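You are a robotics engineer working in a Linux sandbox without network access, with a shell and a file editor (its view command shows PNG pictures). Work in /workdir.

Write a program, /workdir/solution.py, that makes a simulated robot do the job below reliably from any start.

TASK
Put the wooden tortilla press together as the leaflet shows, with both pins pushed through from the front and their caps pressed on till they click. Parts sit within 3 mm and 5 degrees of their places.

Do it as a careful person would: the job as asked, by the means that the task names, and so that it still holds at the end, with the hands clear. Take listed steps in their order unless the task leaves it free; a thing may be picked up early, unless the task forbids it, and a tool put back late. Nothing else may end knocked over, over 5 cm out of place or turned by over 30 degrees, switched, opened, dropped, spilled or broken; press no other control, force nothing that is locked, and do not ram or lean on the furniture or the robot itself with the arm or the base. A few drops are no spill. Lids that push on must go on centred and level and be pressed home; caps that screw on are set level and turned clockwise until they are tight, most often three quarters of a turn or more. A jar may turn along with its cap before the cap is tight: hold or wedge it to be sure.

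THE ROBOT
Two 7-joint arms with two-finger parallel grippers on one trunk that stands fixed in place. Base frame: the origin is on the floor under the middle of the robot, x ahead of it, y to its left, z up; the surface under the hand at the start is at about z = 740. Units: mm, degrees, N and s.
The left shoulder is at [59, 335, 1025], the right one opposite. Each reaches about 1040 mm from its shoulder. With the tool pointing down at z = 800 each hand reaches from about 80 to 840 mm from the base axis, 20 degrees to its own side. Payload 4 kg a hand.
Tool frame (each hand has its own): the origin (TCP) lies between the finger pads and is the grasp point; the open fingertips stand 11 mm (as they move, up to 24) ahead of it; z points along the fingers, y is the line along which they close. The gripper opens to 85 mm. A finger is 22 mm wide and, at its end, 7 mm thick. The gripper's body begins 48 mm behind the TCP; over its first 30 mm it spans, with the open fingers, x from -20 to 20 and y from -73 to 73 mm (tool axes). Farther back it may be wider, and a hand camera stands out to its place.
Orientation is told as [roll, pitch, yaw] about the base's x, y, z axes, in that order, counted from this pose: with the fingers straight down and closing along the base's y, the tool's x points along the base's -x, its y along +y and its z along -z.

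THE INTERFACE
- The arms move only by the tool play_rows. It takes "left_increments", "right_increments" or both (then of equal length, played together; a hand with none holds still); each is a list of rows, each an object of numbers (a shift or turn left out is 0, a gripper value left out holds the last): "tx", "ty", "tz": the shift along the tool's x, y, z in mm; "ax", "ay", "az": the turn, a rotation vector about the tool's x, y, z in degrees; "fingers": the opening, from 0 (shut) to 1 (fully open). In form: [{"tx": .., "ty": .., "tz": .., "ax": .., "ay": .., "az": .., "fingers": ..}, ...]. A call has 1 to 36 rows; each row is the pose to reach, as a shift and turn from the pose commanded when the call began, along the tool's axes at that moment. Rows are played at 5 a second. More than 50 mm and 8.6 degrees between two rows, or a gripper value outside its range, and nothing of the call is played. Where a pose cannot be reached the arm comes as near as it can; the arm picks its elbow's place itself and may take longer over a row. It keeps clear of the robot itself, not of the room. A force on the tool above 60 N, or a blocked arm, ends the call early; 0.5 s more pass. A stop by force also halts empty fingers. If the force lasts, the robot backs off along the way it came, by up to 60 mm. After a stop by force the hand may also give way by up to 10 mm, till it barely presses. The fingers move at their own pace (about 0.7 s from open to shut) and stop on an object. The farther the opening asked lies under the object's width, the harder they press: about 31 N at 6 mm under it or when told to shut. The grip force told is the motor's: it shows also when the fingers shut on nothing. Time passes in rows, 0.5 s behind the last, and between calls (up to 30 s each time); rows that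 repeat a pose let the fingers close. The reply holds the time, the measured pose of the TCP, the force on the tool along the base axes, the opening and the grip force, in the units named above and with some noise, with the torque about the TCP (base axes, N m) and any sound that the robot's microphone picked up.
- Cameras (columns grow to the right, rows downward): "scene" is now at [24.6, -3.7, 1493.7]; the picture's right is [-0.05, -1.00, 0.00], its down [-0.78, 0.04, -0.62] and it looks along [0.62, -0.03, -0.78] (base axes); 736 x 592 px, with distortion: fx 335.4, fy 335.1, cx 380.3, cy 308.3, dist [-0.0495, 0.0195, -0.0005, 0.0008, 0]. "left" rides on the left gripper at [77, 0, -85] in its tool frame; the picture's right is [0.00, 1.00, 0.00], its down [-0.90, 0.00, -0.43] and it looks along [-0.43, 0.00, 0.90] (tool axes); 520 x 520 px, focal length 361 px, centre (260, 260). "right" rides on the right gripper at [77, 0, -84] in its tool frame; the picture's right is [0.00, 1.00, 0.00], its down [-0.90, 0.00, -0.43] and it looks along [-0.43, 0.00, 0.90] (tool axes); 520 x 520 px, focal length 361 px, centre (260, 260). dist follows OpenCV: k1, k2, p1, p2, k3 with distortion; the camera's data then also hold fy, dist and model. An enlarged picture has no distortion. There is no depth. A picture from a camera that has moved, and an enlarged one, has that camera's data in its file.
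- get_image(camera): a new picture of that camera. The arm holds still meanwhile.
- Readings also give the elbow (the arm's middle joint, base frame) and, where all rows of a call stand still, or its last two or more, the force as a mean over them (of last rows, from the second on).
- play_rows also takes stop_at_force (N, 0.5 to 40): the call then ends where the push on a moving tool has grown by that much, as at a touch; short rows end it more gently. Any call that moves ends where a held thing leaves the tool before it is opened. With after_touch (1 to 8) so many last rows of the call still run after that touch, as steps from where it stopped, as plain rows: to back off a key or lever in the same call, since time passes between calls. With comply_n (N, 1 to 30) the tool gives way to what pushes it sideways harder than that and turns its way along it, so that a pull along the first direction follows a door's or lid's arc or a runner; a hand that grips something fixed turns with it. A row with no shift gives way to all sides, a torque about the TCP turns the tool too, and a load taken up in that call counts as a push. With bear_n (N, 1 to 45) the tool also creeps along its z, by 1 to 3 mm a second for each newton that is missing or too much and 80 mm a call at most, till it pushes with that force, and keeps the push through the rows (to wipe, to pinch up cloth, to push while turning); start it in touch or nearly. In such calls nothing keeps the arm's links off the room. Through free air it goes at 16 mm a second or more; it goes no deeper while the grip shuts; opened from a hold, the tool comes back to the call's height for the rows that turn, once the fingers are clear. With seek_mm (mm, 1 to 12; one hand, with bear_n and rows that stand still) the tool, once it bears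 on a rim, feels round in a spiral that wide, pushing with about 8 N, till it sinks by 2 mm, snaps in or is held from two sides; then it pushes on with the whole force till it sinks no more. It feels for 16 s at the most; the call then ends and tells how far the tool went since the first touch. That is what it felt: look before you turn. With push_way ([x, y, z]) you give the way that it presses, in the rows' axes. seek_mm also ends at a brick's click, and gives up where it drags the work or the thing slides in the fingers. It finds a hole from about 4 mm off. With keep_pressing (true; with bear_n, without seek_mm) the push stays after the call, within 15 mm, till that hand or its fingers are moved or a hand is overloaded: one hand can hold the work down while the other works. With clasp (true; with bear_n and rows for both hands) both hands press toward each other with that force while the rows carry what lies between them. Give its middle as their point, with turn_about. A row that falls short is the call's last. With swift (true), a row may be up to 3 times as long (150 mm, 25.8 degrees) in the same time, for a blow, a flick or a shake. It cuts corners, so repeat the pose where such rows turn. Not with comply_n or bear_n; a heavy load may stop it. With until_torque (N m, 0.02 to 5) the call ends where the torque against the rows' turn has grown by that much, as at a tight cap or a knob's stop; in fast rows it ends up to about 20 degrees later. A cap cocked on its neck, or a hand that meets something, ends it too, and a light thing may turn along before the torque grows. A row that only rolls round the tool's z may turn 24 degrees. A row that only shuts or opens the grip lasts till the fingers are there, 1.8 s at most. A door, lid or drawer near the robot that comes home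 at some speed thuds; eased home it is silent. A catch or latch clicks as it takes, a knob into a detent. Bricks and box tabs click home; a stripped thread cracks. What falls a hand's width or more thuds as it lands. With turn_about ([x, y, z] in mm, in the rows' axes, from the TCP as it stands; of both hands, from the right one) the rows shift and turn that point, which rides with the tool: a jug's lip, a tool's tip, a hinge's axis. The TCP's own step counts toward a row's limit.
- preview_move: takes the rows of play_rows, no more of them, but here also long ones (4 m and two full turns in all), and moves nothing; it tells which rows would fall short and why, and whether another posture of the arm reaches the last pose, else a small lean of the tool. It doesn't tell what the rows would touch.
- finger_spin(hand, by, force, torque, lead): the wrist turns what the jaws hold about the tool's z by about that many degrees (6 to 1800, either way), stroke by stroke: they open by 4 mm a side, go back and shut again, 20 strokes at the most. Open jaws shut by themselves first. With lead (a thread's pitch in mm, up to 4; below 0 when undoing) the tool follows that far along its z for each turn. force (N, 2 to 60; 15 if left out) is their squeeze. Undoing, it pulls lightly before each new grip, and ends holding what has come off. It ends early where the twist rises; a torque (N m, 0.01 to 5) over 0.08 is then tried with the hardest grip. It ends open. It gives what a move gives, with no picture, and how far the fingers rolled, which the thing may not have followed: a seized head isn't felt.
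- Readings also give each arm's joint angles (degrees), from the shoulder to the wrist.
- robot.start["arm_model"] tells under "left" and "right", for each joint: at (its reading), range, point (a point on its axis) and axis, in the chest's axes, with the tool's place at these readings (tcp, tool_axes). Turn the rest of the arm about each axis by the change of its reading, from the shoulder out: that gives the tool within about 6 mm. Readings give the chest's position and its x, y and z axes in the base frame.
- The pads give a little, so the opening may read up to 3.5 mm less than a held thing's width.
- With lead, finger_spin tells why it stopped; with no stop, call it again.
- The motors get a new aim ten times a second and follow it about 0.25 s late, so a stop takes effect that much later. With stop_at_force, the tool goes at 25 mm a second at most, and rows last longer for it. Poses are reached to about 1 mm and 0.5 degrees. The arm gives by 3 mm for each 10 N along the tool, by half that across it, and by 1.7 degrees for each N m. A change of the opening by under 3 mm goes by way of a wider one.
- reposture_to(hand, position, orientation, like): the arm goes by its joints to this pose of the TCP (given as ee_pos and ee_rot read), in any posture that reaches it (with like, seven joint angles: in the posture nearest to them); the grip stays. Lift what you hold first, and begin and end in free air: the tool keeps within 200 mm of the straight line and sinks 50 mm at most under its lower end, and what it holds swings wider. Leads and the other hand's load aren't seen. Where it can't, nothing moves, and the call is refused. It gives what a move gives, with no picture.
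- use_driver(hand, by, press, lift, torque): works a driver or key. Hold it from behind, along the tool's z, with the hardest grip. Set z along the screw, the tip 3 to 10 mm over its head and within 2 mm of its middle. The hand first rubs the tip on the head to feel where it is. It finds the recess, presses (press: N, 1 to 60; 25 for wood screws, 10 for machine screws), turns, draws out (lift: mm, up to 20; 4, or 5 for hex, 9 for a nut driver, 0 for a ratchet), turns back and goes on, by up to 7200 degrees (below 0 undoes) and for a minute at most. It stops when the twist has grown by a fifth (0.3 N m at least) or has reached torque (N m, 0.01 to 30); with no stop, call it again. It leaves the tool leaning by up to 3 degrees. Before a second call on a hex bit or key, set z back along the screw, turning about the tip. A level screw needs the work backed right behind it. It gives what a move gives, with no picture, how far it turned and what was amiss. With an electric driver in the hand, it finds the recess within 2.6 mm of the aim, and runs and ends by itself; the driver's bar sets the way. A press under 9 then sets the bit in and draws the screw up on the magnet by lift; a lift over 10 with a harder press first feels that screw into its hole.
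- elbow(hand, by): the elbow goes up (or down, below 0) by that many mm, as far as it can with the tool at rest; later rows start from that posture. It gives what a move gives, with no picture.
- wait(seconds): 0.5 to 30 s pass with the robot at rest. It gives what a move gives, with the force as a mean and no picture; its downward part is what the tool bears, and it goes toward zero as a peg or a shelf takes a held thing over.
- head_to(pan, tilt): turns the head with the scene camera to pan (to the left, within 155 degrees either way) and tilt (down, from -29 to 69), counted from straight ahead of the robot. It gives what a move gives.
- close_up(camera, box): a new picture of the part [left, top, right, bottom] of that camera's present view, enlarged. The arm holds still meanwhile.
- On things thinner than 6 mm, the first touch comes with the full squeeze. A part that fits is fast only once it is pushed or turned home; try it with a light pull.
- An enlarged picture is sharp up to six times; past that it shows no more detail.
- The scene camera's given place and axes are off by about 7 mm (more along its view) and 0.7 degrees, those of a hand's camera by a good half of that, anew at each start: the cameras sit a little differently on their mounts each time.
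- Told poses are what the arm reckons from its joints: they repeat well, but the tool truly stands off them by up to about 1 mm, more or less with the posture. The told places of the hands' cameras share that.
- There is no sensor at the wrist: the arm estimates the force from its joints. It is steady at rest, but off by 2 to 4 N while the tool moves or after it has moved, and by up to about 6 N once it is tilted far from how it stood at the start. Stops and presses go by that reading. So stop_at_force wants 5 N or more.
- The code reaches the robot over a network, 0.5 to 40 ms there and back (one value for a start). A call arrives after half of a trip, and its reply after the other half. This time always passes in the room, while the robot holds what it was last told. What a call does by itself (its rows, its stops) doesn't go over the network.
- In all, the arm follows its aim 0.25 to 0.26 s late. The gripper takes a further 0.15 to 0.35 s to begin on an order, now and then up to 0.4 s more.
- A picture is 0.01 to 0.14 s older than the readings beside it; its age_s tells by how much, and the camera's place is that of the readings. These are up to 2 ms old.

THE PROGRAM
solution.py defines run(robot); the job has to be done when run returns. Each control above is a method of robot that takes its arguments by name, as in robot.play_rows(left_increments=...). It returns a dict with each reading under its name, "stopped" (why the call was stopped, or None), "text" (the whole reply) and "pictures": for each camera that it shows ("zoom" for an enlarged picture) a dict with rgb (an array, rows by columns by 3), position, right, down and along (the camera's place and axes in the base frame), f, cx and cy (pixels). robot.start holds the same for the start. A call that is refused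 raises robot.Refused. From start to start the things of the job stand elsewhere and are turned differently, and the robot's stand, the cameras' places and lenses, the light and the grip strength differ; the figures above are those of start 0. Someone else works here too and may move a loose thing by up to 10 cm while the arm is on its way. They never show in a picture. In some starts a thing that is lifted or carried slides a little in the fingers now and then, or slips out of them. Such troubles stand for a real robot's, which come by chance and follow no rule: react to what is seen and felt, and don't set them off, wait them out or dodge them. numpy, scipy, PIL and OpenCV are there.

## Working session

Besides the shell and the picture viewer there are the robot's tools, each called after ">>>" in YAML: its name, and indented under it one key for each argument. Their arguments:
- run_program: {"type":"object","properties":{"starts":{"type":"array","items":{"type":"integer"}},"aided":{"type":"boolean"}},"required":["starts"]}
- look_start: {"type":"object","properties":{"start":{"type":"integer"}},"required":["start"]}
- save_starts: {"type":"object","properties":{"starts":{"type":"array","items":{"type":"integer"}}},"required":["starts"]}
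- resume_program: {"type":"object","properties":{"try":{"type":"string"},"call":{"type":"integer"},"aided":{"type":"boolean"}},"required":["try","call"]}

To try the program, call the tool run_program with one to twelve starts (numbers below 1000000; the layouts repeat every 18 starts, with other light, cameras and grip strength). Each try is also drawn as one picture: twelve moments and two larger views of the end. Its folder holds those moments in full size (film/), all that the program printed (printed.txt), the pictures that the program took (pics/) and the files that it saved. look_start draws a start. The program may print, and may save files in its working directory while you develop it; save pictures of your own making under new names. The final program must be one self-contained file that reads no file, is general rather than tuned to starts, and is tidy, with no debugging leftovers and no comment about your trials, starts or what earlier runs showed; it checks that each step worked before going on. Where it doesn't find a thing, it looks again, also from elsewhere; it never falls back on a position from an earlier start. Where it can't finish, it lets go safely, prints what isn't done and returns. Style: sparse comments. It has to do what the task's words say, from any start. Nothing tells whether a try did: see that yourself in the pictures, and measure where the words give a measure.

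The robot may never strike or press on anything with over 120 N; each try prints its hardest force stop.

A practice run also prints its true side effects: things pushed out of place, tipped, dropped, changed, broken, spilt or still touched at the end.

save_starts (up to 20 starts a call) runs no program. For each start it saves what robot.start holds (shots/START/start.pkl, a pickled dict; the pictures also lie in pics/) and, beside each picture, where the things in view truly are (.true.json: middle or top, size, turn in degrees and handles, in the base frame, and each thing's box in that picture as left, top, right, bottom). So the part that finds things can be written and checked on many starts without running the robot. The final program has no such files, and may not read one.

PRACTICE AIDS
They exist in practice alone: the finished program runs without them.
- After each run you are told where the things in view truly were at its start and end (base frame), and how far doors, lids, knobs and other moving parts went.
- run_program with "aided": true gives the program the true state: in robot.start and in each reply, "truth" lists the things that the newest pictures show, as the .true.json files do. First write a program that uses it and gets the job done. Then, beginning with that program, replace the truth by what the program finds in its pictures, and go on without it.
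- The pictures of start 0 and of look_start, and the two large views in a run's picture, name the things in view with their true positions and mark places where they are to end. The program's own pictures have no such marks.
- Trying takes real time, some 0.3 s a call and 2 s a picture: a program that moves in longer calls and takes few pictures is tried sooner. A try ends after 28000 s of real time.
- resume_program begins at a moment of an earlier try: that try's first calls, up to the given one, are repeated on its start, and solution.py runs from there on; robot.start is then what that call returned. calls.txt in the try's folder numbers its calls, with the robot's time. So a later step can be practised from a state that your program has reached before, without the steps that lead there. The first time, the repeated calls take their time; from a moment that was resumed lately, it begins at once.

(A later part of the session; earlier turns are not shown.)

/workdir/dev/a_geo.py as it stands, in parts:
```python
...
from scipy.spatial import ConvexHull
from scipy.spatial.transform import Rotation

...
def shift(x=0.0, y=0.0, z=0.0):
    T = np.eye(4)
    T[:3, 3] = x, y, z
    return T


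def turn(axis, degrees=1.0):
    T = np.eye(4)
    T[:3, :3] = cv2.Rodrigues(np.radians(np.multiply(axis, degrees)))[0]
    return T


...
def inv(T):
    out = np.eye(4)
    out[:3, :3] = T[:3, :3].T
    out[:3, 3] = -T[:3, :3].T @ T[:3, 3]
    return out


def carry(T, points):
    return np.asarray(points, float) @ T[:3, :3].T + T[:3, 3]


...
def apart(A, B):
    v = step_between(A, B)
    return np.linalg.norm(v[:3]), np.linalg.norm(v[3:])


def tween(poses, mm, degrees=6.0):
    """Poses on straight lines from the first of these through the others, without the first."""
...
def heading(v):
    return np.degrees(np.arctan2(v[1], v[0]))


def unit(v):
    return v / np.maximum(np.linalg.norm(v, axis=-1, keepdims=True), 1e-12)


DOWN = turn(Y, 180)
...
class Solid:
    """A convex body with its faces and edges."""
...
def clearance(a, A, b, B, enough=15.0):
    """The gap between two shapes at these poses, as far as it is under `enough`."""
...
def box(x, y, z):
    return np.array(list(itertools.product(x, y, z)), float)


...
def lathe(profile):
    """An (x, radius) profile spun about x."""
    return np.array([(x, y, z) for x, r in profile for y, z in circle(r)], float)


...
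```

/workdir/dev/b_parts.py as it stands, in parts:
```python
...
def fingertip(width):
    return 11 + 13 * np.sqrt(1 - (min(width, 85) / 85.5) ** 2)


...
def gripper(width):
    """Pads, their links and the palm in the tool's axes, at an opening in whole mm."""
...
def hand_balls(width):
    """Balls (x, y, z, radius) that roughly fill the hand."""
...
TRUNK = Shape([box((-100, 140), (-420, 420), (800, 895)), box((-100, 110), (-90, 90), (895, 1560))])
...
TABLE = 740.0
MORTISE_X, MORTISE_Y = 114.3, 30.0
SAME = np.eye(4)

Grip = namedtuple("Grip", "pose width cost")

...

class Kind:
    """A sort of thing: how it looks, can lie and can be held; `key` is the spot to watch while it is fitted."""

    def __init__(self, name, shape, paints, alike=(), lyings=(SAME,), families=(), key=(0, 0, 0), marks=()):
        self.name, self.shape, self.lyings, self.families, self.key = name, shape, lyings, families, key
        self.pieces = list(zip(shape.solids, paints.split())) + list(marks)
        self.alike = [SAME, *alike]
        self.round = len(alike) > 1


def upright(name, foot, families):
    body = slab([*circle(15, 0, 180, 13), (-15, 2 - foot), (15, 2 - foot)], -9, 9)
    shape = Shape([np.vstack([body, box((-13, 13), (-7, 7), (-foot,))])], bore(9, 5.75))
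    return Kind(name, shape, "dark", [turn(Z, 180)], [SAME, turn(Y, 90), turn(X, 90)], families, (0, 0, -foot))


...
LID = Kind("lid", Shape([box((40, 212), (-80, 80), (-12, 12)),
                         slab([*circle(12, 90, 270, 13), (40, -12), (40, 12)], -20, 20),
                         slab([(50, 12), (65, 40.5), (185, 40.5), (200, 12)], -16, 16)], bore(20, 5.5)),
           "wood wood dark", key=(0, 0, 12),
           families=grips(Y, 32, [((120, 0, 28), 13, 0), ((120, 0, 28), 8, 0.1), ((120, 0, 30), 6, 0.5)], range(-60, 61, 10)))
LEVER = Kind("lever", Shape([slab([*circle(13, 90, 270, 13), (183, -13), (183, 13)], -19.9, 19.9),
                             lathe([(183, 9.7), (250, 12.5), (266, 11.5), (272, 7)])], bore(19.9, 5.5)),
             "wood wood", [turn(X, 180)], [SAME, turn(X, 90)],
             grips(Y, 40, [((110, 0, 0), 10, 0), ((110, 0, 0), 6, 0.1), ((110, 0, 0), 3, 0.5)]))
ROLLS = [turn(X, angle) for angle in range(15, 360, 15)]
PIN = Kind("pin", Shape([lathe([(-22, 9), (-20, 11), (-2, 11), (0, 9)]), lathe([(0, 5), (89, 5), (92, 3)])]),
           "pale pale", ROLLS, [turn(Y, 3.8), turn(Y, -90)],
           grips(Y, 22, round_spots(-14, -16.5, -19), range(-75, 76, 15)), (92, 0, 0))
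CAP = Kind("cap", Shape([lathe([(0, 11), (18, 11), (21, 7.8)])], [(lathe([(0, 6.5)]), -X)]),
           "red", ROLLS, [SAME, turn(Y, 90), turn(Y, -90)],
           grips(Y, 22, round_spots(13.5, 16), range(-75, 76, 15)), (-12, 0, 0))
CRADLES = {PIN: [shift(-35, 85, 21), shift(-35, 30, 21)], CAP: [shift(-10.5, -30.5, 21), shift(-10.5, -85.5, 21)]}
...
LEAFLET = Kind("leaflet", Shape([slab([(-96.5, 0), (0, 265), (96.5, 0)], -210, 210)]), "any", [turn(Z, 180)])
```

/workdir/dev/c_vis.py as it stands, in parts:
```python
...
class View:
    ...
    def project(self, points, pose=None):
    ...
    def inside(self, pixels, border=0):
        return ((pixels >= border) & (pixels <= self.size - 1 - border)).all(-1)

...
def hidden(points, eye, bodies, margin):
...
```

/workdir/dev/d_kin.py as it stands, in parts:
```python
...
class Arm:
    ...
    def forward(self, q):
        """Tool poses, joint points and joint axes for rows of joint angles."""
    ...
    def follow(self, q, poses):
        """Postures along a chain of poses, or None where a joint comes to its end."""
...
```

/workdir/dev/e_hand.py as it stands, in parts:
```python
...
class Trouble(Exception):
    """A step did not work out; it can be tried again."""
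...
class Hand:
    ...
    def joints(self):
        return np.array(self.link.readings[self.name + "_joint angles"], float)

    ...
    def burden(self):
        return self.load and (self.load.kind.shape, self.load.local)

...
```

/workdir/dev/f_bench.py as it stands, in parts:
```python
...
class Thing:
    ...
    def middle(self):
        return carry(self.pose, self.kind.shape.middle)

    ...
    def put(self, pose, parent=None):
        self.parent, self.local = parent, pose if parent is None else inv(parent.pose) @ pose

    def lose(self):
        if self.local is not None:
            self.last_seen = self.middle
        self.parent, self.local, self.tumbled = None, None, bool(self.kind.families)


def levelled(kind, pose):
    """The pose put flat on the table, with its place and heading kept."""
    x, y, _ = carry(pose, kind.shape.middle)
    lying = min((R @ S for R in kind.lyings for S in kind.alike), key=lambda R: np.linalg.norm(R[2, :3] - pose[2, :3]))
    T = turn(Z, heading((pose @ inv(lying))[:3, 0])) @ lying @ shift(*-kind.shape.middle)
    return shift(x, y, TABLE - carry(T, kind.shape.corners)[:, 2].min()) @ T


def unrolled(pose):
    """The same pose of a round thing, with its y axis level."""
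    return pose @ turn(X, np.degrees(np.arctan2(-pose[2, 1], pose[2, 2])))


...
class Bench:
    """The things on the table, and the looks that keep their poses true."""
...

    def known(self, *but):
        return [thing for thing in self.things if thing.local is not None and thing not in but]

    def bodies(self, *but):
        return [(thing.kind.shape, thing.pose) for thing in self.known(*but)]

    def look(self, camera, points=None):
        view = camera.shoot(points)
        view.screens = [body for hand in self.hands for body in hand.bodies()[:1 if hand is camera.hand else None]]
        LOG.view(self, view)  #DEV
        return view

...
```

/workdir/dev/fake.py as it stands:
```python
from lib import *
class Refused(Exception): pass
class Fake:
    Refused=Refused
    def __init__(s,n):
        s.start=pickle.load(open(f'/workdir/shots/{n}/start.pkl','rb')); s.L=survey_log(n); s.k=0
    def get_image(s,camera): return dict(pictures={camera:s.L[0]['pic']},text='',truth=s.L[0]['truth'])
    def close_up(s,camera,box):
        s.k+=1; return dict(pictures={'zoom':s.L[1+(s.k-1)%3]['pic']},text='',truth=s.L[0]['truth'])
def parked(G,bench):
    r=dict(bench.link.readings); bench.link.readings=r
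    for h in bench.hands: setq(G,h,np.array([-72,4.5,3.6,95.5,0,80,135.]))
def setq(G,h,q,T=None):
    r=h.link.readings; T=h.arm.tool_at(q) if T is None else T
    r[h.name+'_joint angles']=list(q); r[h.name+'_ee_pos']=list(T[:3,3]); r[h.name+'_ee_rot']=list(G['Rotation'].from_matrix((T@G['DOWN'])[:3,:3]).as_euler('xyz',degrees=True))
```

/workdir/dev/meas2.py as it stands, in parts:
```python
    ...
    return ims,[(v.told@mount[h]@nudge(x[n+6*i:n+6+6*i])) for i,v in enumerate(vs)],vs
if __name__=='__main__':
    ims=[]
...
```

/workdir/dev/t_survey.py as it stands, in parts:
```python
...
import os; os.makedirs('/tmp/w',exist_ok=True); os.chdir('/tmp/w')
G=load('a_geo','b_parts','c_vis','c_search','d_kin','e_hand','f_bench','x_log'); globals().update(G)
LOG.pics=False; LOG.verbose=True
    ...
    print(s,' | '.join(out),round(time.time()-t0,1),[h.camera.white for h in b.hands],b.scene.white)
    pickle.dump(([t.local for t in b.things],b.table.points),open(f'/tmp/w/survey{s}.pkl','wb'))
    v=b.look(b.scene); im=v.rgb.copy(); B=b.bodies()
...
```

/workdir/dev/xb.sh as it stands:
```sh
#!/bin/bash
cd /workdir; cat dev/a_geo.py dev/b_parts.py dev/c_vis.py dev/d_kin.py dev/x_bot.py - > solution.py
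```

```bash
cd /workdir/dev; cat > g_plan.py <<'E'


# ---------------------------------------------------------------- planning

CRUISE = TABLE + 140
PARK = np.array([-72, 4.5, 3.6, 95.5, 0, 80, 135.0])

# A leg is a chain of tool poses from a stance out into free air, with the arm's postures along it.
Leg = namedtuple("Leg", "poses postures")
Stance = namedtuple("Stance", "cost tool empty laden backing", defaults=(None, None))
Plan = namedtuple("Plan", "cost thing hand grip source target")


def tilt(tool):
    return np.degrees(np.arccos(np.clip(-tool[2, 2], -1, 1)))


def lowest(tool, width, load=None):
    balls = hand_balls(width)
    z = (carry(tool, balls[:, :3])[:, 2] - balls[:, 3]).min()
    return min(z, carry(tool @ load[1], load[0].corners)[:, 2].min() - 3) if load else z


def aloft(hand, tool, width, load=None):
    """The tool raised over all the parts, and drawn in a little so as to stay within reach."""
    inward = unit((hand.arm.shoulder - tool[:3, 3]) * (1, 1, 0))
    return shift(*(max(0.0, CRUISE - lowest(tool, width, load)) * (Z + 0.3 * inward))) @ tool


def crowding(shapes, tools, bodies):
    """A cost for how near (shape, pose in the tool, margin) triples come to the table and to the bodies."""
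    gaps = np.full(len(bodies) + 1, 12.0)
    for T, (shape, local, margin) in itertools.product(tools, shapes):
        pose = T @ local
        gaps[-1] = min(gaps[-1], carry(pose, shape.corners)[:, 2].min() - TABLE - margin)
        for i, body in enumerate(bodies):
            extra = margin + 12 * (body[0] is LEAFLET.shape)
            gaps[i] = clearance(shape, pose, *body, gaps[i] + extra) - extra
        if gaps.min() < 1.2:
            return np.inf
    return 0.5 * ((1 - gaps / 12) ** 2).sum()


def hand_shapes(width):
    return [(gripper(round(width)), SAME, 0), (WRIST, SAME, 7)]


def ball_gaps(balls, bodies=(), other=None):
    """The least gap between an arm's balls and each body, and then another arm's balls."""
    centres, radii = balls
    gaps = [(shape.gap(carry(inv(T), centres)) - radii).min() for shape, T in bodies]
    if other:
        between = cdist(centres.reshape(-1, 3), other[0].reshape(-1, 3))
        gaps.append((between - np.tile(radii, len(centres))[:, None] - np.tile(other[1], len(other[0]))).min())
    return np.array(gaps)


def ease(hand, tool):
    """The least that it can cost to hold the tool like this."""
    postures = hand.arm.postures(tool) if tilt(tool) < 78 else ()
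    return hand.arm.strain(postures).min() + 0.5 * (tilt(tool) / 45) ** 2 if len(postures) else np.inf


def stances(hand, tool, ways):
    """Stances at the tool pose from which the arm can follow each of the ways, the easiest first."""
    postures = hand.arm.postures(tool)
    for q in postures[np.argsort(hand.arm.strain(postures))[:7]] if len(postures) else ():
        legs = []
        for poses in ways:
            chain = hand.arm.follow(q, [tool, *tween([tool, *poses], 45)])
            if chain is None or ball_gaps(hand.balls(chain), [(TRUNK, SAME)])[0] < 10:
                break
            legs.append(Leg(poses, chain))
        else:
            strain = hand.arm.strain(np.vstack([leg.postures for leg in legs]))
            yield Stance((strain[0] + strain.max()) / 2 + 0.5 * (tilt(tool) / 45) ** 2, tool, *legs)


class Site:
    """A pose at which a part is taken or left, and the shifts that lead it from there into free air."""

    def __init__(self, bench, thing, pose, way=(40 * Z,), taken=False, seat=None):
        kind = thing.kind
        self.bench, self.kind, self.way, self.seat = bench, kind, way, seat
        self.spare = 16 if taken else 8
        self.bodies = bench.bodies(thing)
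        self.loose = [(other.kind.shape, other.pose) for other in bench.known(thing, bench.base, bench.rest)
                      if other.parent is None]
        pose = unrolled(pose) if kind.round else pose
        self.poses = [pose @ S for S in kind.alike] if kind.round or seat else [pose]
        self.leans = (0, 7, -7, 14, -14) if taken and kind in (LID, LEVER) else (0,)
        self.options, self.stance = functools.cache(self.options), functools.cache(self.stance)

    def options(self, hand, family):
        """(Least cost, part pose, lean) for a family of grips, the cheapest first."""
        grip = family[0]
        out = [(ease(hand, pose @ grip.pose @ turn(X, lean)) + abs(lean) / 5, pose, turn(X, lean))
               for pose in self.poses for lean in self.leans]
        return sorted((option for option in out if option[0] < np.inf), key=lambda option: option[0])

    def least(self, hand, family):
        return min((option[0] for option in self.options(hand, family)), default=np.inf)

    def stance(self, hand, family, grip):
        best = None
        for least, pose, lean in self.options(hand, family):
            if best and least > best.cost - 0.1:
                break
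            stance = self.try_out(hand, grip, pose, pose @ grip.pose @ lean)
            if stance:
                stance = stance._replace(cost=stance.cost + apart(SAME, lean)[1] / 5)
                best = min(best or stance, stance, key=lambda s: s.cost)
        return best

    def try_out(self, hand, grip, pose, tool):
        opening, load = grip.width + self.spare, (self.kind.shape, inv(grip.pose))
        empty, laden = [tool @ shift(0, 0, -70)], [shift(*offset) @ tool for offset in self.way]
        empty.append(aloft(hand, empty[-1], opening))
        laden.append(aloft(hand, laden[-1], grip.width, load))
        cost = crowding(hand_shapes(grip.width), [tool, *tween([tool, *laden], 25)], self.bodies)
        if cost < np.inf:
            cost = max(cost, crowding(hand_shapes(opening), [tool, *tween([tool, *empty], 18)], self.bodies))
        if cost == np.inf or min(clearance(shape, tool, self.kind.shape, pose) - margin
                                 for shape, _, margin in hand_shapes(grip.width + 12)) < 1:
            return None
        if self.seat:
            cost += crowding([(*load, 0)], tween([tool, *laden], 25), self.loose)
            cost += self.blindness(hand, grip, shift(*self.way[self.seat.hover]) @ tool)
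        for stance in stances(hand, tool, (empty, laden)) if cost < np.inf else ():
            if self.seat and self.kind is CAP:
                backing = self.backing(hand, grip, stance)
                if backing is None:
                    continue
                stance = stance._replace(backing=backing, cost=stance.cost + backing.cost)
            return stance._replace(cost=stance.cost + cost)
        return None

    def blindness(self, hand, grip, tool):
        """A cost if the hand's camera can't see the part's leading end from here."""
        eye, pose = tool @ hand.camera.seat, tool @ inv(grip.pose)
        spots = carry(pose, self.kind.key)
        shown = hand.camera.first.inside(hand.camera.first.project(spots, eye), 25)
        shown &= ~hidden(spots, eye[:3, 3], [(gripper(grip.width), tool), (self.kind.shape, pose), *self.bodies], -0.5)
        return 2.0 * (1 - min(1.0, 2 * shown.mean()))

    def backing(self, hand, grip, stance):
        """The other hand's best stance behind the pin's head that keeps clear of this one."""
        other = self.bench.other(hand)
        balls = hand.balls(np.vstack([stance.empty.postures, stance.laden.postures]), grip.width + self.spare)
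        for backing in self.backings(other):
            gap = ball_gaps(other.balls(backing.empty.postures[:2], 0), other=balls)[0]
            if gap > 15:
                return backing._replace(cost=backing.cost + max(0.0, 1 - gap / 50))
        return None

    @functools.cache
    def backings(self, hand):
        """Stances in which the shut fingertips touch the head of the pin that is to be capped."""
        head = self.poses[0] @ shift(-CAP_DEPTH - 22, 0, 2)
        tip, out = box((-11, 11), (-7, 7), (fingertip(0),)), []
        for bearing, slope, roll in itertools.product(range(-60, 61, 30), range(15, 76, 15), range(0, 360, 90)):
            way = turn(Z, bearing) @ turn(Y, -slope) @ turn(Z, roll) @ DOWN
            corners = carry(way, tip)
            tool = head @ shift(*-corners[corners[:, 0] > corners[:, 0].max() - 1].mean(0)) @ way
            back = shift(*(-22 * head[:3, 0])) @ tool
            poses = [back, back @ shift(0, 0, -50), aloft(hand, back @ shift(0, 0, -50), 0)]
            if ease(hand, tool) < np.inf:
                cost = crowding(hand_shapes(0), [shift(*(-3 * head[:3, 0])) @ tool, *tween([tool, *poses], 22)],
                                [body for body in self.bodies if body[0] is not PIN.shape]) + (bearing / 60) ** 2
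                found = itertools.islice(stances(hand, tool, [poses]), 3) if cost < np.inf else ()
                out += [stance._replace(cost=stance.cost + cost) for stance in found]
        return sorted(out, key=lambda stance: stance.cost)


def best_plan(thing, hands, source, target, setbacks=Counter(), families=None, limit=np.inf):
    """The cheapest hand and grip that suit both sites."""
    options, best = [], None
    for hand, family in itertools.product(hands, families or thing.kind.families):
        least = source.least(hand, family) + 1.5 * setbacks[hand, family]
        if least < limit:
            options.append((least + target.least(hand, family), hand, family))
    for least, hand, family in sorted(options, key=lambda option: option[0]):
        for grip in family:
            if least + grip.cost >= limit - 0.15:
                continue
            start = source.stance(hand, family, grip)
            end = start and target.stance(hand, family, grip)
            if not end:
                continue
            cost = start.cost + end.cost + grip.cost + 1.5 * setbacks[hand, family]
            if cost < limit:
                best, limit = Plan(cost, thing, hand, (family, grip), start, end), cost
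    return best
E
```

```text
(no output)
```

```bash
cd /workdir/dev; python3 - <<'E'
s=open('b_parts.py').read()
a=s.index('Grip = namedtuple'); b=s.index('class Kind:')
s=s[:a]+'''
class Grip:
    """The tool's pose in a part's axes; `lead` is the first of the grips that come at the part the same way."""

    def __init__(self, pose, width, cost=0.0, lead=None):
        self.pose, self.width, self.cost, self.lead = pose, width, cost, lead or self


def grips(axis, width, spots, angles=range(0, 360, 15)):
    """Grips that close along an axis of a part, from many angles, at each (point, depth, cost) spot."""
    out = []
    for angle, side in itertools.product(angles, (0, 180)):
        way, lead = turn(axis, angle) @ turn(Z, heading(axis) - 90) @ DOWN @ turn(Z, side), None
        for point, depth, cost in spots:
            out.append(Grip(shift(*point) @ way @ shift(0, 0, depth - fingertip(width)), width, cost, lead))
            lead = out[-1].lead
    return out


'''+s[b:]
s=s.replace('`key` is the spot to watch while it is fitted','`key` marks the end to watch while it is fitted')
s=s.replace("families=(), key=(0, 0, 0), marks=()","grips=(), key=None, marks=()")
s=s.replace("self.lyings, self.families, self.key = name, shape, lyings, families, key","self.lyings, self.grips, self.key = name, shape, lyings, grips, key")
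s=s.replace("def upright(name, foot, families):","def upright(name, foot, holds):")
s=s.replace("""turn(X, 90)], families, (0, 0, -foot))""","""turn(X, 90)], holds,
                box((-15, 15), (-9, 9), (2 - foot,)))""")
s=s.replace("""key=(0, 0, 12),
           families=grips""","""key=box((0,), (-20, 20), (12,)),
           grips=grips""")
s=s.replace("((110, 0, 0), 3, 0.5)]))","((110, 0, 0), 3, 0.5)]),\n             box((0,), (-20, 20), (-13, 13)))")
s=s.replace("range(-75, 76, 15)), (92, 0, 0))","range(-75, 76, 15)), lathe([(89, 5)])[::4])")
s=s.replace("range(-75, 76, 15)), (-12, 0, 0))","range(-75, 76, 15)), lathe([(-13, 5.5)])[::4])")
s+='''
# Where the parts go, in the leaflet's order and the base's axes: the front is -y. `way` leads out of the seat,
# and the part is gauged at the point of it that has the number `hover`.
Seat = namedtuple("Seat", "name kind pose way hover")
HINGE, PIVOT = shift(-MORTISE_X, 0, 12.2), shift(MORTISE_X, 0, 66.2)
CAP_DEPTH = 78.5


def pinning(name, joint):
    pin = joint @ shift(0, -39, 0) @ turn(Z, 90)
    return [Seat(name + " pin", PIN, pin, ((0, -102, 0), (0, -104, 25)), 0),
            Seat(name + " cap", CAP, pin @ shift(CAP_DEPTH), ((0, 22, 0), (0, 26, 25)), 0)]


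SEATS = [*(Seat(f"{side} {kind.name}", kind, shift(0, y, 0) @ joint, ((0, 0, 31),), 0)
           for kind, joint in ((BLOCK, HINGE), (POST, PIVOT)) for side, y in (("back", MORTISE_Y), ("front", -MORTISE_Y))),
         Seat("lid", LID, HINGE, ((-7, 0, 2), (-7, 0, 33), (-12, 0, 86)), 1), *pinning("hinge", HINGE),
         Seat("lever", LEVER, PIVOT @ turn(Z, 180), ((0, 0, 34),), 0), *pinning("lever", PIVOT)]
'''
open('b_parts.py','w').write(s)
s=open('f_bench.py').read()
s=s.replace("bool(self.kind.families)","bool(self.kind.grips)")
s=s.replace("""    def known(self, *but):""","""    def other(self, hand):
        return self.hands[hand is self.hands[0]]

    def known(self, *but):""")
open('f_bench.py','w').write(s)
s=open('a_geo.py').read()
s=s.replace("from scipy.spatial.transform","from scipy.spatial.distance import cdist\nfrom scipy.spatial.transform")
open('a_geo.py','w').write(s)

s=open('g_plan.py').read()
s=s.replace('''    def options(self, hand, family):
        """(Least cost, part pose, lean) for a family of grips, the cheapest first."""
        grip = family[0]
        out = [(ease(hand, pose @ grip.pose @ turn(X, lean)) + abs(lean) / 5, pose, turn(X, lean))
''','''    def options(self, hand, grip):
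        """(Least cost, part pose, lean) for a grip, the cheapest first."""
        out = [(ease(hand, pose @ grip.pose @ turn(X, lean)) + abs(lean) / 5, pose, lean)
''')
a=s.index("    def least(self"); b=s.index("    def try_out")
s=s[:a]+'''    def least(self, hand, grip):
        return min((option[0] for option in self.options(hand, grip.lead)), default=np.inf)

    def stance(self, hand, grip):
        best = None
        for least, pose, lean in self.options(hand, grip.lead):
            if best and least > best.cost - 0.1:
                break
            stance = self.try_out(hand, grip, pose, pose @ grip.pose @ turn(X, lean))
            if stance and (not best or stance.cost + abs(lean) / 5 < best.cost):
                best = stance._replace(cost=stance.cost + abs(lean) / 5)
        return best

'''+s[b:]
s=s.replace("""        self.options, self.stance = functools.cache(self.options), functools.cache(self.stance)
""","""        self.options, self.stance, self.backings = map(functools.cache, (self.options, self.stance, self.backings))
""").replace("    @functools.cache\n    def backings","    def backings")
a=s.index("def best_plan")
s=s[:a]+'''def seat_site(bench, thing, seat):
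    base = bench.base.pose
    return Site(bench, thing, base @ seat.pose, np.array(seat.way) @ base[:3, :3].T, seat=seat)


def best_plan(thing, holds, source, target, setbacks, limit=np.inf):
    """The cheapest of the (hand, grip) pairs that suits both sites, if it is under the limit."""
    options, best = [], None
    for hand, grip in holds:
        extra = grip.cost + 1.5 * setbacks[hand, grip.lead]
        if source.least(hand, grip) + extra < limit:
            options.append((source.least(hand, grip) + target.least(hand, grip) + extra, extra, hand, grip))
    for least, extra, hand, grip in sorted(options, key=lambda option: option[0]):
        if least >= limit - 0.3:
            break
        start = source.stance(hand, grip)
        end = start and start.cost + target.least(hand, grip) + extra < limit and target.stance(hand, grip)
        if end and start.cost + end.cost + extra < limit:
            limit = start.cost + end.cost + extra
            best = Plan(limit, thing, hand, grip, start, end)
    return best


def spare_poses(bench, thing):
    """Poses on free parts of the table to put a thing down at, the handiest first."""
    kind, spots = thing.kind, []
    grid = box(np.arange(330, 760, 30), np.arange(-360, 361, 30), (TABLE,))
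    grid = grid[bench.table.gap(grid) < -70]
    room = np.min([shape.gap(carry(inv(T), grid + 5 * Z)) for shape, T in bench.bodies(thing)], 0)
    wanted = min(kind.shape.radius, 100) + 45
    for i in np.argsort(np.linalg.norm(grid - (440, 0, TABLE), axis=1) + 6 * np.maximum(0, wanted - room)):
        if all(np.linalg.norm(grid[i] - spot) > 100 for spot in spots):
            spots.append(grid[i])
            for yaw in range(0, 180 if kind in (BLOCK, POST) else 360, 45):
                pose = levelled(kind, shift(*grid[i]) @ turn(Z, yaw) @ shift(*-kind.shape.middle))
                if (bench.table.gap(carry(pose, kind.shape.corners)).max() < -15
                        and all(clearance(kind.shape, pose, *body, 20) > 12 for body in bench.bodies(thing))):
                    yield pose
        if len(spots) == 6:
            return


def plan_transfer(bench, thing, source, target, setbacks):
    """A plan that takes the thing to the target, or else to a place from which it can go on."""
    holds = list(itertools.product(bench.hands, thing.kind.grips))
    best = best_plan(thing, holds, source, target, setbacks)
    limit, tried = best.cost - 3 if best else np.inf, 0
    for pose in spare_poses(bench, thing) if limit > 6 else ():
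        onward = best_plan(thing, holds, Site(bench, thing, pose, taken=True, level=True), target, setbacks, limit - 1)
        first = onward and best_plan(thing, holds, source, Site(bench, thing, pose, level=True), setbacks,
                                     limit - onward.cost)
        if first:
            limit = first.cost + onward.cost
            best = first._replace(cost=limit + 3, onward=onward)
        tried += best is not None
        if tried == 10:
            break
    return best


def vantages(bench, hand, point, distance):
    """(Cost, posture, tool) triples with which the hand's camera looks at the point from over all the parts."""
    out = []
    for slant, roll in itertools.product([0 * X, *(a * turn(Z, b)[:3, 0] for a in (22, 42) for b in range(0, 360, 60))],
                                         range(0, 360, 40)):
        tool = shift(*point) @ turn(slant) @ turn(Z, roll) @ DOWN @ shift(0, 0, -distance) @ inv(hand.camera.seat)
        tool = aloft(hand, tool, hand.width)
        postures = hand.arm.postures(tool)
        if len(postures) and tilt(tool) < 55:
            strain = hand.arm.strain(postures)
            q = postures[strain.argmin()]
            if ball_gaps(hand.balls(q[None]), bench.tall()).min() > 35:
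                out.append((strain.min() + 0.5 * (tilt(tool) / 45) ** 2, q, tool))
    return out


def route(bench, hand, goal):
    """Postures that lead to the goal over all the parts, clear of the leaflet, the trunk and the other arm."""
    start, other = hand.joints, bench.other(hand)
    theirs = other.balls(other.joints[None], load=other.burden())

    def gaps(postures):
        centres, radii = balls = hand.balls(postures, load=hand.burden())
        return np.r_[ball_gaps(balls, bench.tall(), theirs) - 35, (centres[..., 2] - radii).min() - CRUISE + 12]

    def free(a, b):
        return (gaps(np.linspace(a, b, int(np.abs(b - a).max() / 3) + 3)) >= wanted).all()

    def swings(a, b):
        path = hand.arm.forward(np.linspace(a, b, 15))[0][:, :3, 3]
        off = np.linalg.norm(path - np.linspace(path[0], path[-1], 15), axis=1).max()
        if off < 170 and path[:, 2].min() > min(path[0, 2], path[-1, 2]) - 35:
            return [b]
        return swings(a, (a + b) / 2) + swings((a + b) / 2, b)

    wanted = np.minimum(0, gaps(np.array([start, goal])) - 5)
    if free(start, goal):
        return swings(start, goal)
    chance, found = np.random.default_rng(0), []
    for spread in np.linspace(4, 40, 500):
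        via = start + (goal - start) * np.sort(chance.uniform(0.1, 0.9, (1 + (spread > 20), 1)), 0)
        via += chance.normal(0, spread, 7) * (1, 0.7, 1, 0.7, 1, 0.7, 1)
        stops = [start, *via, goal]
        if hand.arm.room(via).min() > 6 and (gaps(via) >= wanted).all() and all(map(free, stops, stops[1:])):
            found.append(stops)
            if len(found) == 4:
                break
    if not found:
        raise Trouble(f"the {hand.name} arm has no free way")
    stops = min(found, key=lambda stops: np.linalg.norm(np.diff(stops, axis=0), axis=1).sum())
    return [q for a, b in itertools.pairwise(stops) for q in swings(a, b)]
'''
s=s.replace('Plan = namedtuple("Plan", "cost thing hand grip source target")','Plan = namedtuple("Plan", "cost thing hand grip source target onward", defaults=(None,))')
s=s.replace("taken=False, seat=None):","taken=False, level=False, seat=None):")
s=s.replace("if kind.round or seat else [pose]","if seat or kind.round and not level else [pose]")
s=s.replace("if taken and kind in (LID, LEVER) else","if taken and not level and kind in (LID, LEVER) else")
open('g_plan.py','w').write(s)
s=open('f_bench.py').read()
s=s.replace("""    def look(self, camera""","""    def tall(self):
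        return [(TRUNK, SAME)] + [body for body in self.bodies() if body[0] is LEAFLET.shape]

    def look(self, camera""")
open('f_bench.py','w').write(s)
E
cat > t_plan.py <<'E'
import os; os.environ['OMP_NUM_THREADS']=os.environ['OPENBLAS_NUM_THREADS']='1'
from fake import *
os.chdir('/tmp/w')
G=load('a_geo','b_parts','c_vis','c_search','d_kin','e_hand','f_bench','g_plan','x_log'); globals().update(G)
def mk(s):
    b=Bench(Fake(s)); parked(G,b); L,P=pickle.load(open(f'/tmp/w/survey{s}.pkl','rb')); b.table=Solid(P)
    for t,l in zip(b.things,L): t.local=levelled(t.kind,l) if t.kind not in (PIN,CAP) else l
    k=9
    for kind in (PIN,CAP):
        for c in CRADLES[kind]: b.things[k].local=b.rest.pose@c@shift(21 if kind is CAP else 0); k+=1
    if b.base.pose[0,1]<0: b.base.local=b.base.local@turn(Z,180)
    return b
if __name__=='__main__':
  for s in map(int,sys.argv[1:]):
    b=mk(s); out=[]; t0=time.time()
    for seat in SEATS:
        t1=time.time(); txt=''
        for rep in range(3):
            plans=[plan_transfer(b,t,Site(b,t,t.pose,taken=True),seat_site(b,t,seat),Counter()) for t in b.things if t.kind is seat.kind and t.parent is None]
            p=min([p for p in plans if p],key=lambda p:p.cost,default=None)
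            if p is None: txt+='NONE'; t=[t for t in b.things if t.kind is seat.kind and t.parent is None][0]; break
            t=p.thing; txt+=f'{p.hand.name[0]}{p.cost:.1f}/{tilt(p.source.tool):.0f}>{tilt(p.target.tool):.0f}'+(f'b{tilt(p.target.backing.tool):.0f}' if p.target.backing else '')
            if not p.onward: break
            t.put(p.target.tool@inv(p.grip.pose)); txt+='+'
        t.put(b.base.pose@seat.pose,b.base); out.append(f'{txt} ({time.time()-t1:.0f})')
    print(s,f'yaw {heading(b.base.pose[:3,0]):.0f}',' | '.join(out),flush=True)
E
timeout 550 python3 t_plan.py 0 3
```

```text
0 yaw -112 l0.4/0>0 (0) | l0.4/0>0 (0) | l0.4/15>15 (0) | l0.3/15>15 (0) | r1.5/10>10 (0) | l4.6/15>15 (11) | r3.7/0>15b15 (5) | l5.3/17>15 (0) | r2.4/15>21 (7) | r1.6/0>30b15 (5)
3 yaw -81 l0.5/0>0 (0) | l0.6/0>0 (0) | l0.7/15>15 (0) | l1.1/15>15 (0) | r0.3/10>10 (0) | r4.1/15>15 (7) | r2.6/0>15b15 (11) | l0.9/15>15 (0) | r3.0/15>15 (7) | r2.8/0>30b15 (10)
```

```bash
cd /workdir/dev; (timeout 570 python3 t_plan.py 1 2 4 5 6 7 8 9 > /tmp/o1.txt 2>&1 &) ; timeout 570 python3 t_plan.py 10 11 12 13 14 15 16 17; sleep 5; cat /tmp/o1.txt
```

```text
10 yaw -180 l0.6/0>0 (1) | l2.5/30>30 (0) | l0.3/0>0 (0) | l0.2/0>0 (0) | r0.8/10>10 (0) | l3.7/15>15 (13) | r2.3/0>0b15 (7) | l1.5/15>15 (1) | r4.1/15>21 (10) | r2.2/0>15b15 (5)
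11 yaw -74 l0.8/15>15 (0) | l0.8/15>15 (0) | l1.8/30>30 (0) | l1.7/30>30 (0) | r2.5/12>10 (0) | r1.8/15>15 (6) | r4.2/15>21b30 (7) | l1.7/15>15 (0) | r1.5/15>21 (6) | r3.9/15>15b45 (4)
12 yaw -168 r2.2/15>15 (1) | l2.6/30>30 (0) | r1.1/15>15 (0) | l1.2/15>15 (0) | r0.4/10>10 (0) | r3.9/15>21 (6) | r2.5/0>15b30 (6) | l4.5/15>15 (0) | r1.8/15>15 (6) | r1.7/0>0b30 (5)
13 yaw -77 l0.6/0>0 (0) | l1.2/0>0 (0) | l1.0/30>30 (0) | l0.8/30>30 (0) | r6.0/0>0+r2.7/30>30 (3) | r3.2/15>21 (6) | r7.2/0>0+l3.4/0>0b30 (34) | l1.2/15>15 (0) | r1.4/15>15 (3) | r3.4/15>21b30 (3)
14 yaw -175 l1.5/15>15 (0) | l1.1/15>15 (0) | l0.5/0>0 (0) | l0.4/0>0 (0) | r0.7/10>10 (0) | l3.0/15>15 (10) | r2.4/0>15b15 (6) | l2.7/0>0 (1) | r3.0/15>21 (10) | r1.5/0>15b15 (5)
15 yaw -31 l0.7/15>15 (0) | l1.1/15>15 (0) | l0.4/15>15 (0) | l0.6/15>15 (0) | r0.4/10>10 (0) | r4.1/15>0 (9) | r4.0/0>15b15 (18) | l0.9/15>15 (0) | r3.4/15>15 (3) | r4.5/0>0b30 (16)
16 yaw -83 l0.4/0>0 (0) | l0.5/0>0 (0) | l0.5/15>15 (0) | l1.1/15>15 (0) | r0.3/10>10 (0) | r4.3/0>15 (12) | r3.1/0>15b15 (8) | l1.1/15>15 (0) | r3.1/15>15 (6) | r2.4/0>30b15 (6)
17 yaw -168 r2.5/30>30 (0) | l2.1/15>15 (0) | l1.2/30>30 (0) | l0.9/15>15 (0) | r0.3/10>10 (0) | r4.1/15>15 (7) | r2.3/0>15b30 (8) | r3.0/15>15 (1) | r3.1/15>15 (5) | r1.8/0>15b15 (6)
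1 yaw -113 l0.7/0>0 (0) | l0.7/0>0 (0) | l0.9/15>15 (0) | l0.6/15>15 (0) | r0.6/10>10 (0) | r3.4/15>21 (8) | r3.4/0>15b15 (5) | l0.9/15>15 (0) | r1.9/15>21 (7) | r1.6/0>30b15 (6)
2 yaw -94 l0.3/0>0 (0) | l0.3/0>0 (0) | l0.3/15>15 (0) | l0.3/15>15 (0) | r3.8/0>0 (0) | r3.9/15>21 (12) | r3.8/0>15b15 (8) | l0.8/15>15 (0) | r1.6/15>21 (7) | r1.8/0>15b15 (8)
4 yaw -159 l2.9/30>30 (1) | l1.7/15>15 (0) | l1.0/15>15 (0) | l0.7/0>0 (0) | r0.6/10>10 (0) | r4.8/15>21 (7) | r2.6/0>15b15 (5) | l3.7/15>15 (0) | r2.1/15>21 (5) | r1.7/0>15b15 (5)
5 yaw -177 r0.9/15>15 (0) | l2.1/15>15 (0) | l1.0/15>15 (0) | l0.9/15>15 (0) | r2.7/10>10 (1) | r4.3/0>15 (6) | r2.6/0>15b30 (6) | r3.7/15>15 (1) | r2.2/15>21 (6) | r1.5/0>15b15 (5)
6 yaw -151 l1.2/15>15 (0) | l0.7/0>0 (0) | l0.5/0>0 (0) | l0.5/15>15 (0) | r1.8/10>10 (0) | l4.0/15>15 (10) | r3.3/0>15b15 (5) | l2.8/0>0 (0) | r2.5/15>21 (6) | r1.7/0>15b15 (5)
7 yaw -90 l0.6/0>0 (0) | l0.6/0>0 (0) | r0.5/15>15 (0) | r0.8/15>15 (0) | r0.2/10>10 (0) | r3.5/0>0 (7) | r2.5/0>15b15 (8) | l1.4/15>15 (0) | r3.0/15>15 (6) | r3.1/0>30b15 (8)
8 yaw -90 l1.1/15>15 (0) | l0.9/15>15 (0) | l2.8/45>45 (0) | l1.5/30>30 (0) | r5.4/0>0+r1.7/10>10 (2) | r2.8/15>21 (4) | r8.2/0>0+l4.3/15>21b30 (31) | l1.9/30>30 (0) | r1.4/15>15 (5) | r3.1/15>33b30 (5)
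9 yaw -103 l5.3/15>15+r1.8/30>30 (4) | l6.0/15>15+r1.6/15>15 (2) | r2.5/30>30 (0) | r3.5/45>45 (0) | NONE (2) | r2.3/15>15 (4) | r4.8/15>21b30 (5) | l7.1/15>15+r3.0/15>15 (2) | r1.3/15>15 (4) | r2.9/0>30b30 (4)
```

```bash
cd /workdir/dev; cat > /tmp/q.py <<'E'
from t_plan import *
b=mk(9)
for seat in SEATS[:4]:
    t=[t for t in b.things if t.kind is seat.kind and t.parent is None][0]; t.put(b.base.pose@seat.pose,b.base)
t=b.things[1]; print(t.middle,heading(t.pose[:3,0]),b.base.middle, b.hands[1].arm.upper,b.hands[1].arm.fore,b.hands[1].arm.hand)
S=Site(b,t,t.pose,taken=True); T=seat_site(b,t,SEATS[4]); h=b.hands[1]
for g in LID.grips[::3]:
    s,e=S.stance(h,g),T.stance(h,g)
    print(round(tilt(t.pose@g.pose)),S.least(h,g),s and round(s.cost,1),T.least(h,g),e and round(e.cost,1))
E
PYTHONPATH=$PYTHONPATH:. python3 /tmp/q.py
```

```text
[ 757.82 -436.71  766.25] -20.641730502710804 [ 736.44 -122.73  755.  ] 420.81608962601763 314.34399111104835 309.50040132948425
60 1.6093637301420003 None inf None
60 1.623779832413021 None inf None
50 1.0741887688982261 None inf None
50 1.0741887688982261 None inf None
40 0.8121087323643443 None inf None
40 0.8121087323643443 None inf None
30 0.5122470454290311 None inf None
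30 0.5122470454290311 None inf None
20 0.3640974540176505 None inf None
20 0.21701826360771465 None inf None
10 0.60745141979889 0.7 inf None
10 0.26253009795408877 0.3 inf None
0 2.4121082197541934 None 0.6559674473463313 None
0 1.2009252431455784 None 0.6559674473463313 None
10 inf None 0.3262888352848083 2.3
10 inf None 0.3262888352848083 0.3
20 inf None 0.3214562995994714 None
20 inf None 0.3214562995994714 None
30 inf None 0.4544957098720711 None
30 inf None 0.4544957098720711 None
40 inf None 0.6810419925746575 None
40 inf None 0.6810419925746575 None
50 inf None 0.9932284509966902 None
50 inf None 0.9932284509966902 None
60 inf None 1.4021614281967354 None
60 inf None 1.4021614281967354 None
```

```bash
cd /workdir/dev; cat >> /tmp/q.py <<'E'
holds=list(itertools.product(b.hands,LID.grips))
print([(round(tilt(t.pose@g.pose)),g.cost,round(T.stance(h,g).cost,1)) for h,g in holds if T.stance(h,g)])
print([(o.kind.name,o.middle.round()) for o in b.known()])
for P in spare_poses(b,t):
    on=best_plan(t,holds,Site(b,t,P,taken=True,level=True),T,Counter()); f=best_plan(t,holds,S,Site(b,t,P,level=True),Counter())
    print(P[:3,3].round(),round(heading(P[:3,0])),on and on.cost,f and f.cost)
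E
PYTHONPATH=$PYTHONPATH:. python3 /tmp/q.py | tail -n +28
```

```text
[(10, 0, np.float64(2.3)), (10, 0.1, np.float64(2.3)), (10, 0.5, np.float64(2.3)), (10, 0, np.float64(0.3)), (10, 0.1, np.float64(0.3)), (10, 0.5, np.float64(0.3)), (20, 0.1, np.float64(2.3)), (20, 0.5, np.float64(2.3)), (20, 0.1, np.float64(2.4)), (20, 0.5, np.float64(2.3)), (30, 0.1, np.float64(1.2)), (30, 0.5, np.float64(1.0))]
[('base', array([ 736., -123.,  755.])), ('lid', array([ 758., -437.,  766.])), ('pin rest', array([ 548., -376.,  745.])), ('lever', array([657.,  97., 753.])), ('leaflet', array([1038.,  -37.,  872.])), ('lever post', array([ 741., -241.,  800.])), ('lever post', array([ 682., -228.,  800.])), ('hinge block', array([791., -18., 773.])), ('hinge block', array([732.,  -5., 773.])), ('pin', array([ 550., -291.,  761.])), ('pin', array([ 549., -346.,  761.])), ('cap', array([ 569., -407.,  761.])), ('cap', array([ 568., -462.,  761.]))]
[500. 270. 752.] 0 None 5.784797881862776
[529. 199. 752.] 45 None 3.149661298570641
[600. 170. 752.] 90 None 2.9109517978200095
[671. 199. 752.] 135 None None
[700. 270. 752.] 180 5.865413166271635 None
[671. 341. 752.] -135 3.3233815051902735 None
[600. 370. 752.] -90 3.1404214617226693 None
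[540. 260. 752.] 90 None 4.069017842488685
[540. 460. 752.] -90 4.314710932388413 None
[620. 270. 752.] 0 None 9.00630907434109
[649. 199. 752.] 45 None 4.0672563610572725
[720. 170. 752.] 90 None None
[791. 199. 752.] 135 None None
[820. 270. 752.] 180 None None
[791. 341. 752.] -135 4.1776286630232695 None
[720. 370. 752.] -90 None None
[649. 341. 752.] -45 None None
[560. 360. 752.] 0 None None
[589. 289. 752.] 45 None 5.362680702601836
[660. 260. 752.] 90 None None
[731. 289. 752.] 135 None None
[760. 360. 752.] 180 None None
[731. 431. 752.] -135 None None
[660. 460. 752.] -90 None None
[589. 431. 752.] -45 None None
```

```bash
cd /workdir/dev; python3 - <<'E'
s=open('g_plan.py').read()
a=s.index("def spare_poses"); b=s.index("def plan_transfer")
s=s[:a]+'''def spare_poses(bench, thing):
    """Poses on free parts of the table to put a thing down at, the handiest first."""
    kind, bodies, given = thing.kind, bench.bodies(thing), []
    grid = box(np.arange(300, 800, 25), np.arange(-525, 526, 25), (TABLE,))
    margin = 60 if kind.round else 22
    for spot, yaw in itertools.product(grid[np.argsort(np.linalg.norm(grid - (440, 0, 0), axis=1))],
                                       range(0, 180 if kind in (BLOCK, POST) else 360, 45)):
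        if all(yaw != turned or np.linalg.norm(spot - place) > 110 for place, turned in given):
            pose = levelled(kind, shift(*spot) @ turn(Z, yaw) @ shift(*-kind.shape.middle))
            if (bench.table.gap(carry(pose, kind.shape.corners)).max() < -margin
                    and all(clearance(kind.shape, pose, *body, margin + 1) > margin for body in bodies)):
                given.append((spot, yaw))
                yield pose


'''+s[b:]
s=s.replace("if tried == 10:","if tried == 16:")
open('g_plan.py','w').write(s)
E
(timeout 570 python3 t_plan.py 8 > /tmp/o1.txt 2>&1 &) ; timeout 570 python3 t_plan.py 9 13; sleep 5; cat /tmp/o1.txt
```

```text
9 yaw -103 l5.4/15>15+r1.9/30>30 (6) | l6.0/15>15+r1.6/15>15 (3) | r2.5/30>30 (0) | r3.5/45>45 (0) | r4.2/10>10+r0.6/10>10 (4) | r2.3/15>15 (5) | r4.8/15>21b30 (6) | l7.1/15>15+r3.0/15>15 (4) | r1.3/15>15 (5) | r2.9/0>30b30 (5)
13 yaw -77 l0.6/0>0 (0) | l1.2/0>0 (0) | l1.0/30>30 (0) | l0.8/30>30 (0) | r6.3/0>0+r2.6/30>30 (6) | r3.2/15>21 (7) | r7.2/0>0+l3.4/0>0b30 (50) | l1.2/15>15 (0) | r1.4/15>15 (4) | r3.4/15>21b30 (3)
8 yaw -90 l1.1/15>15 (0) | l0.9/15>15 (0) | l2.8/45>45 (0) | l1.5/30>30 (0) | r5.4/0>0+r1.7/10>10 (4) | r2.8/15>21 (5) | r8.2/0>0+l4.3/15>21b30 (44) | l1.9/30>30 (0) | r1.4/15>15 (5) | r3.1/15>33b30 (5)
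```

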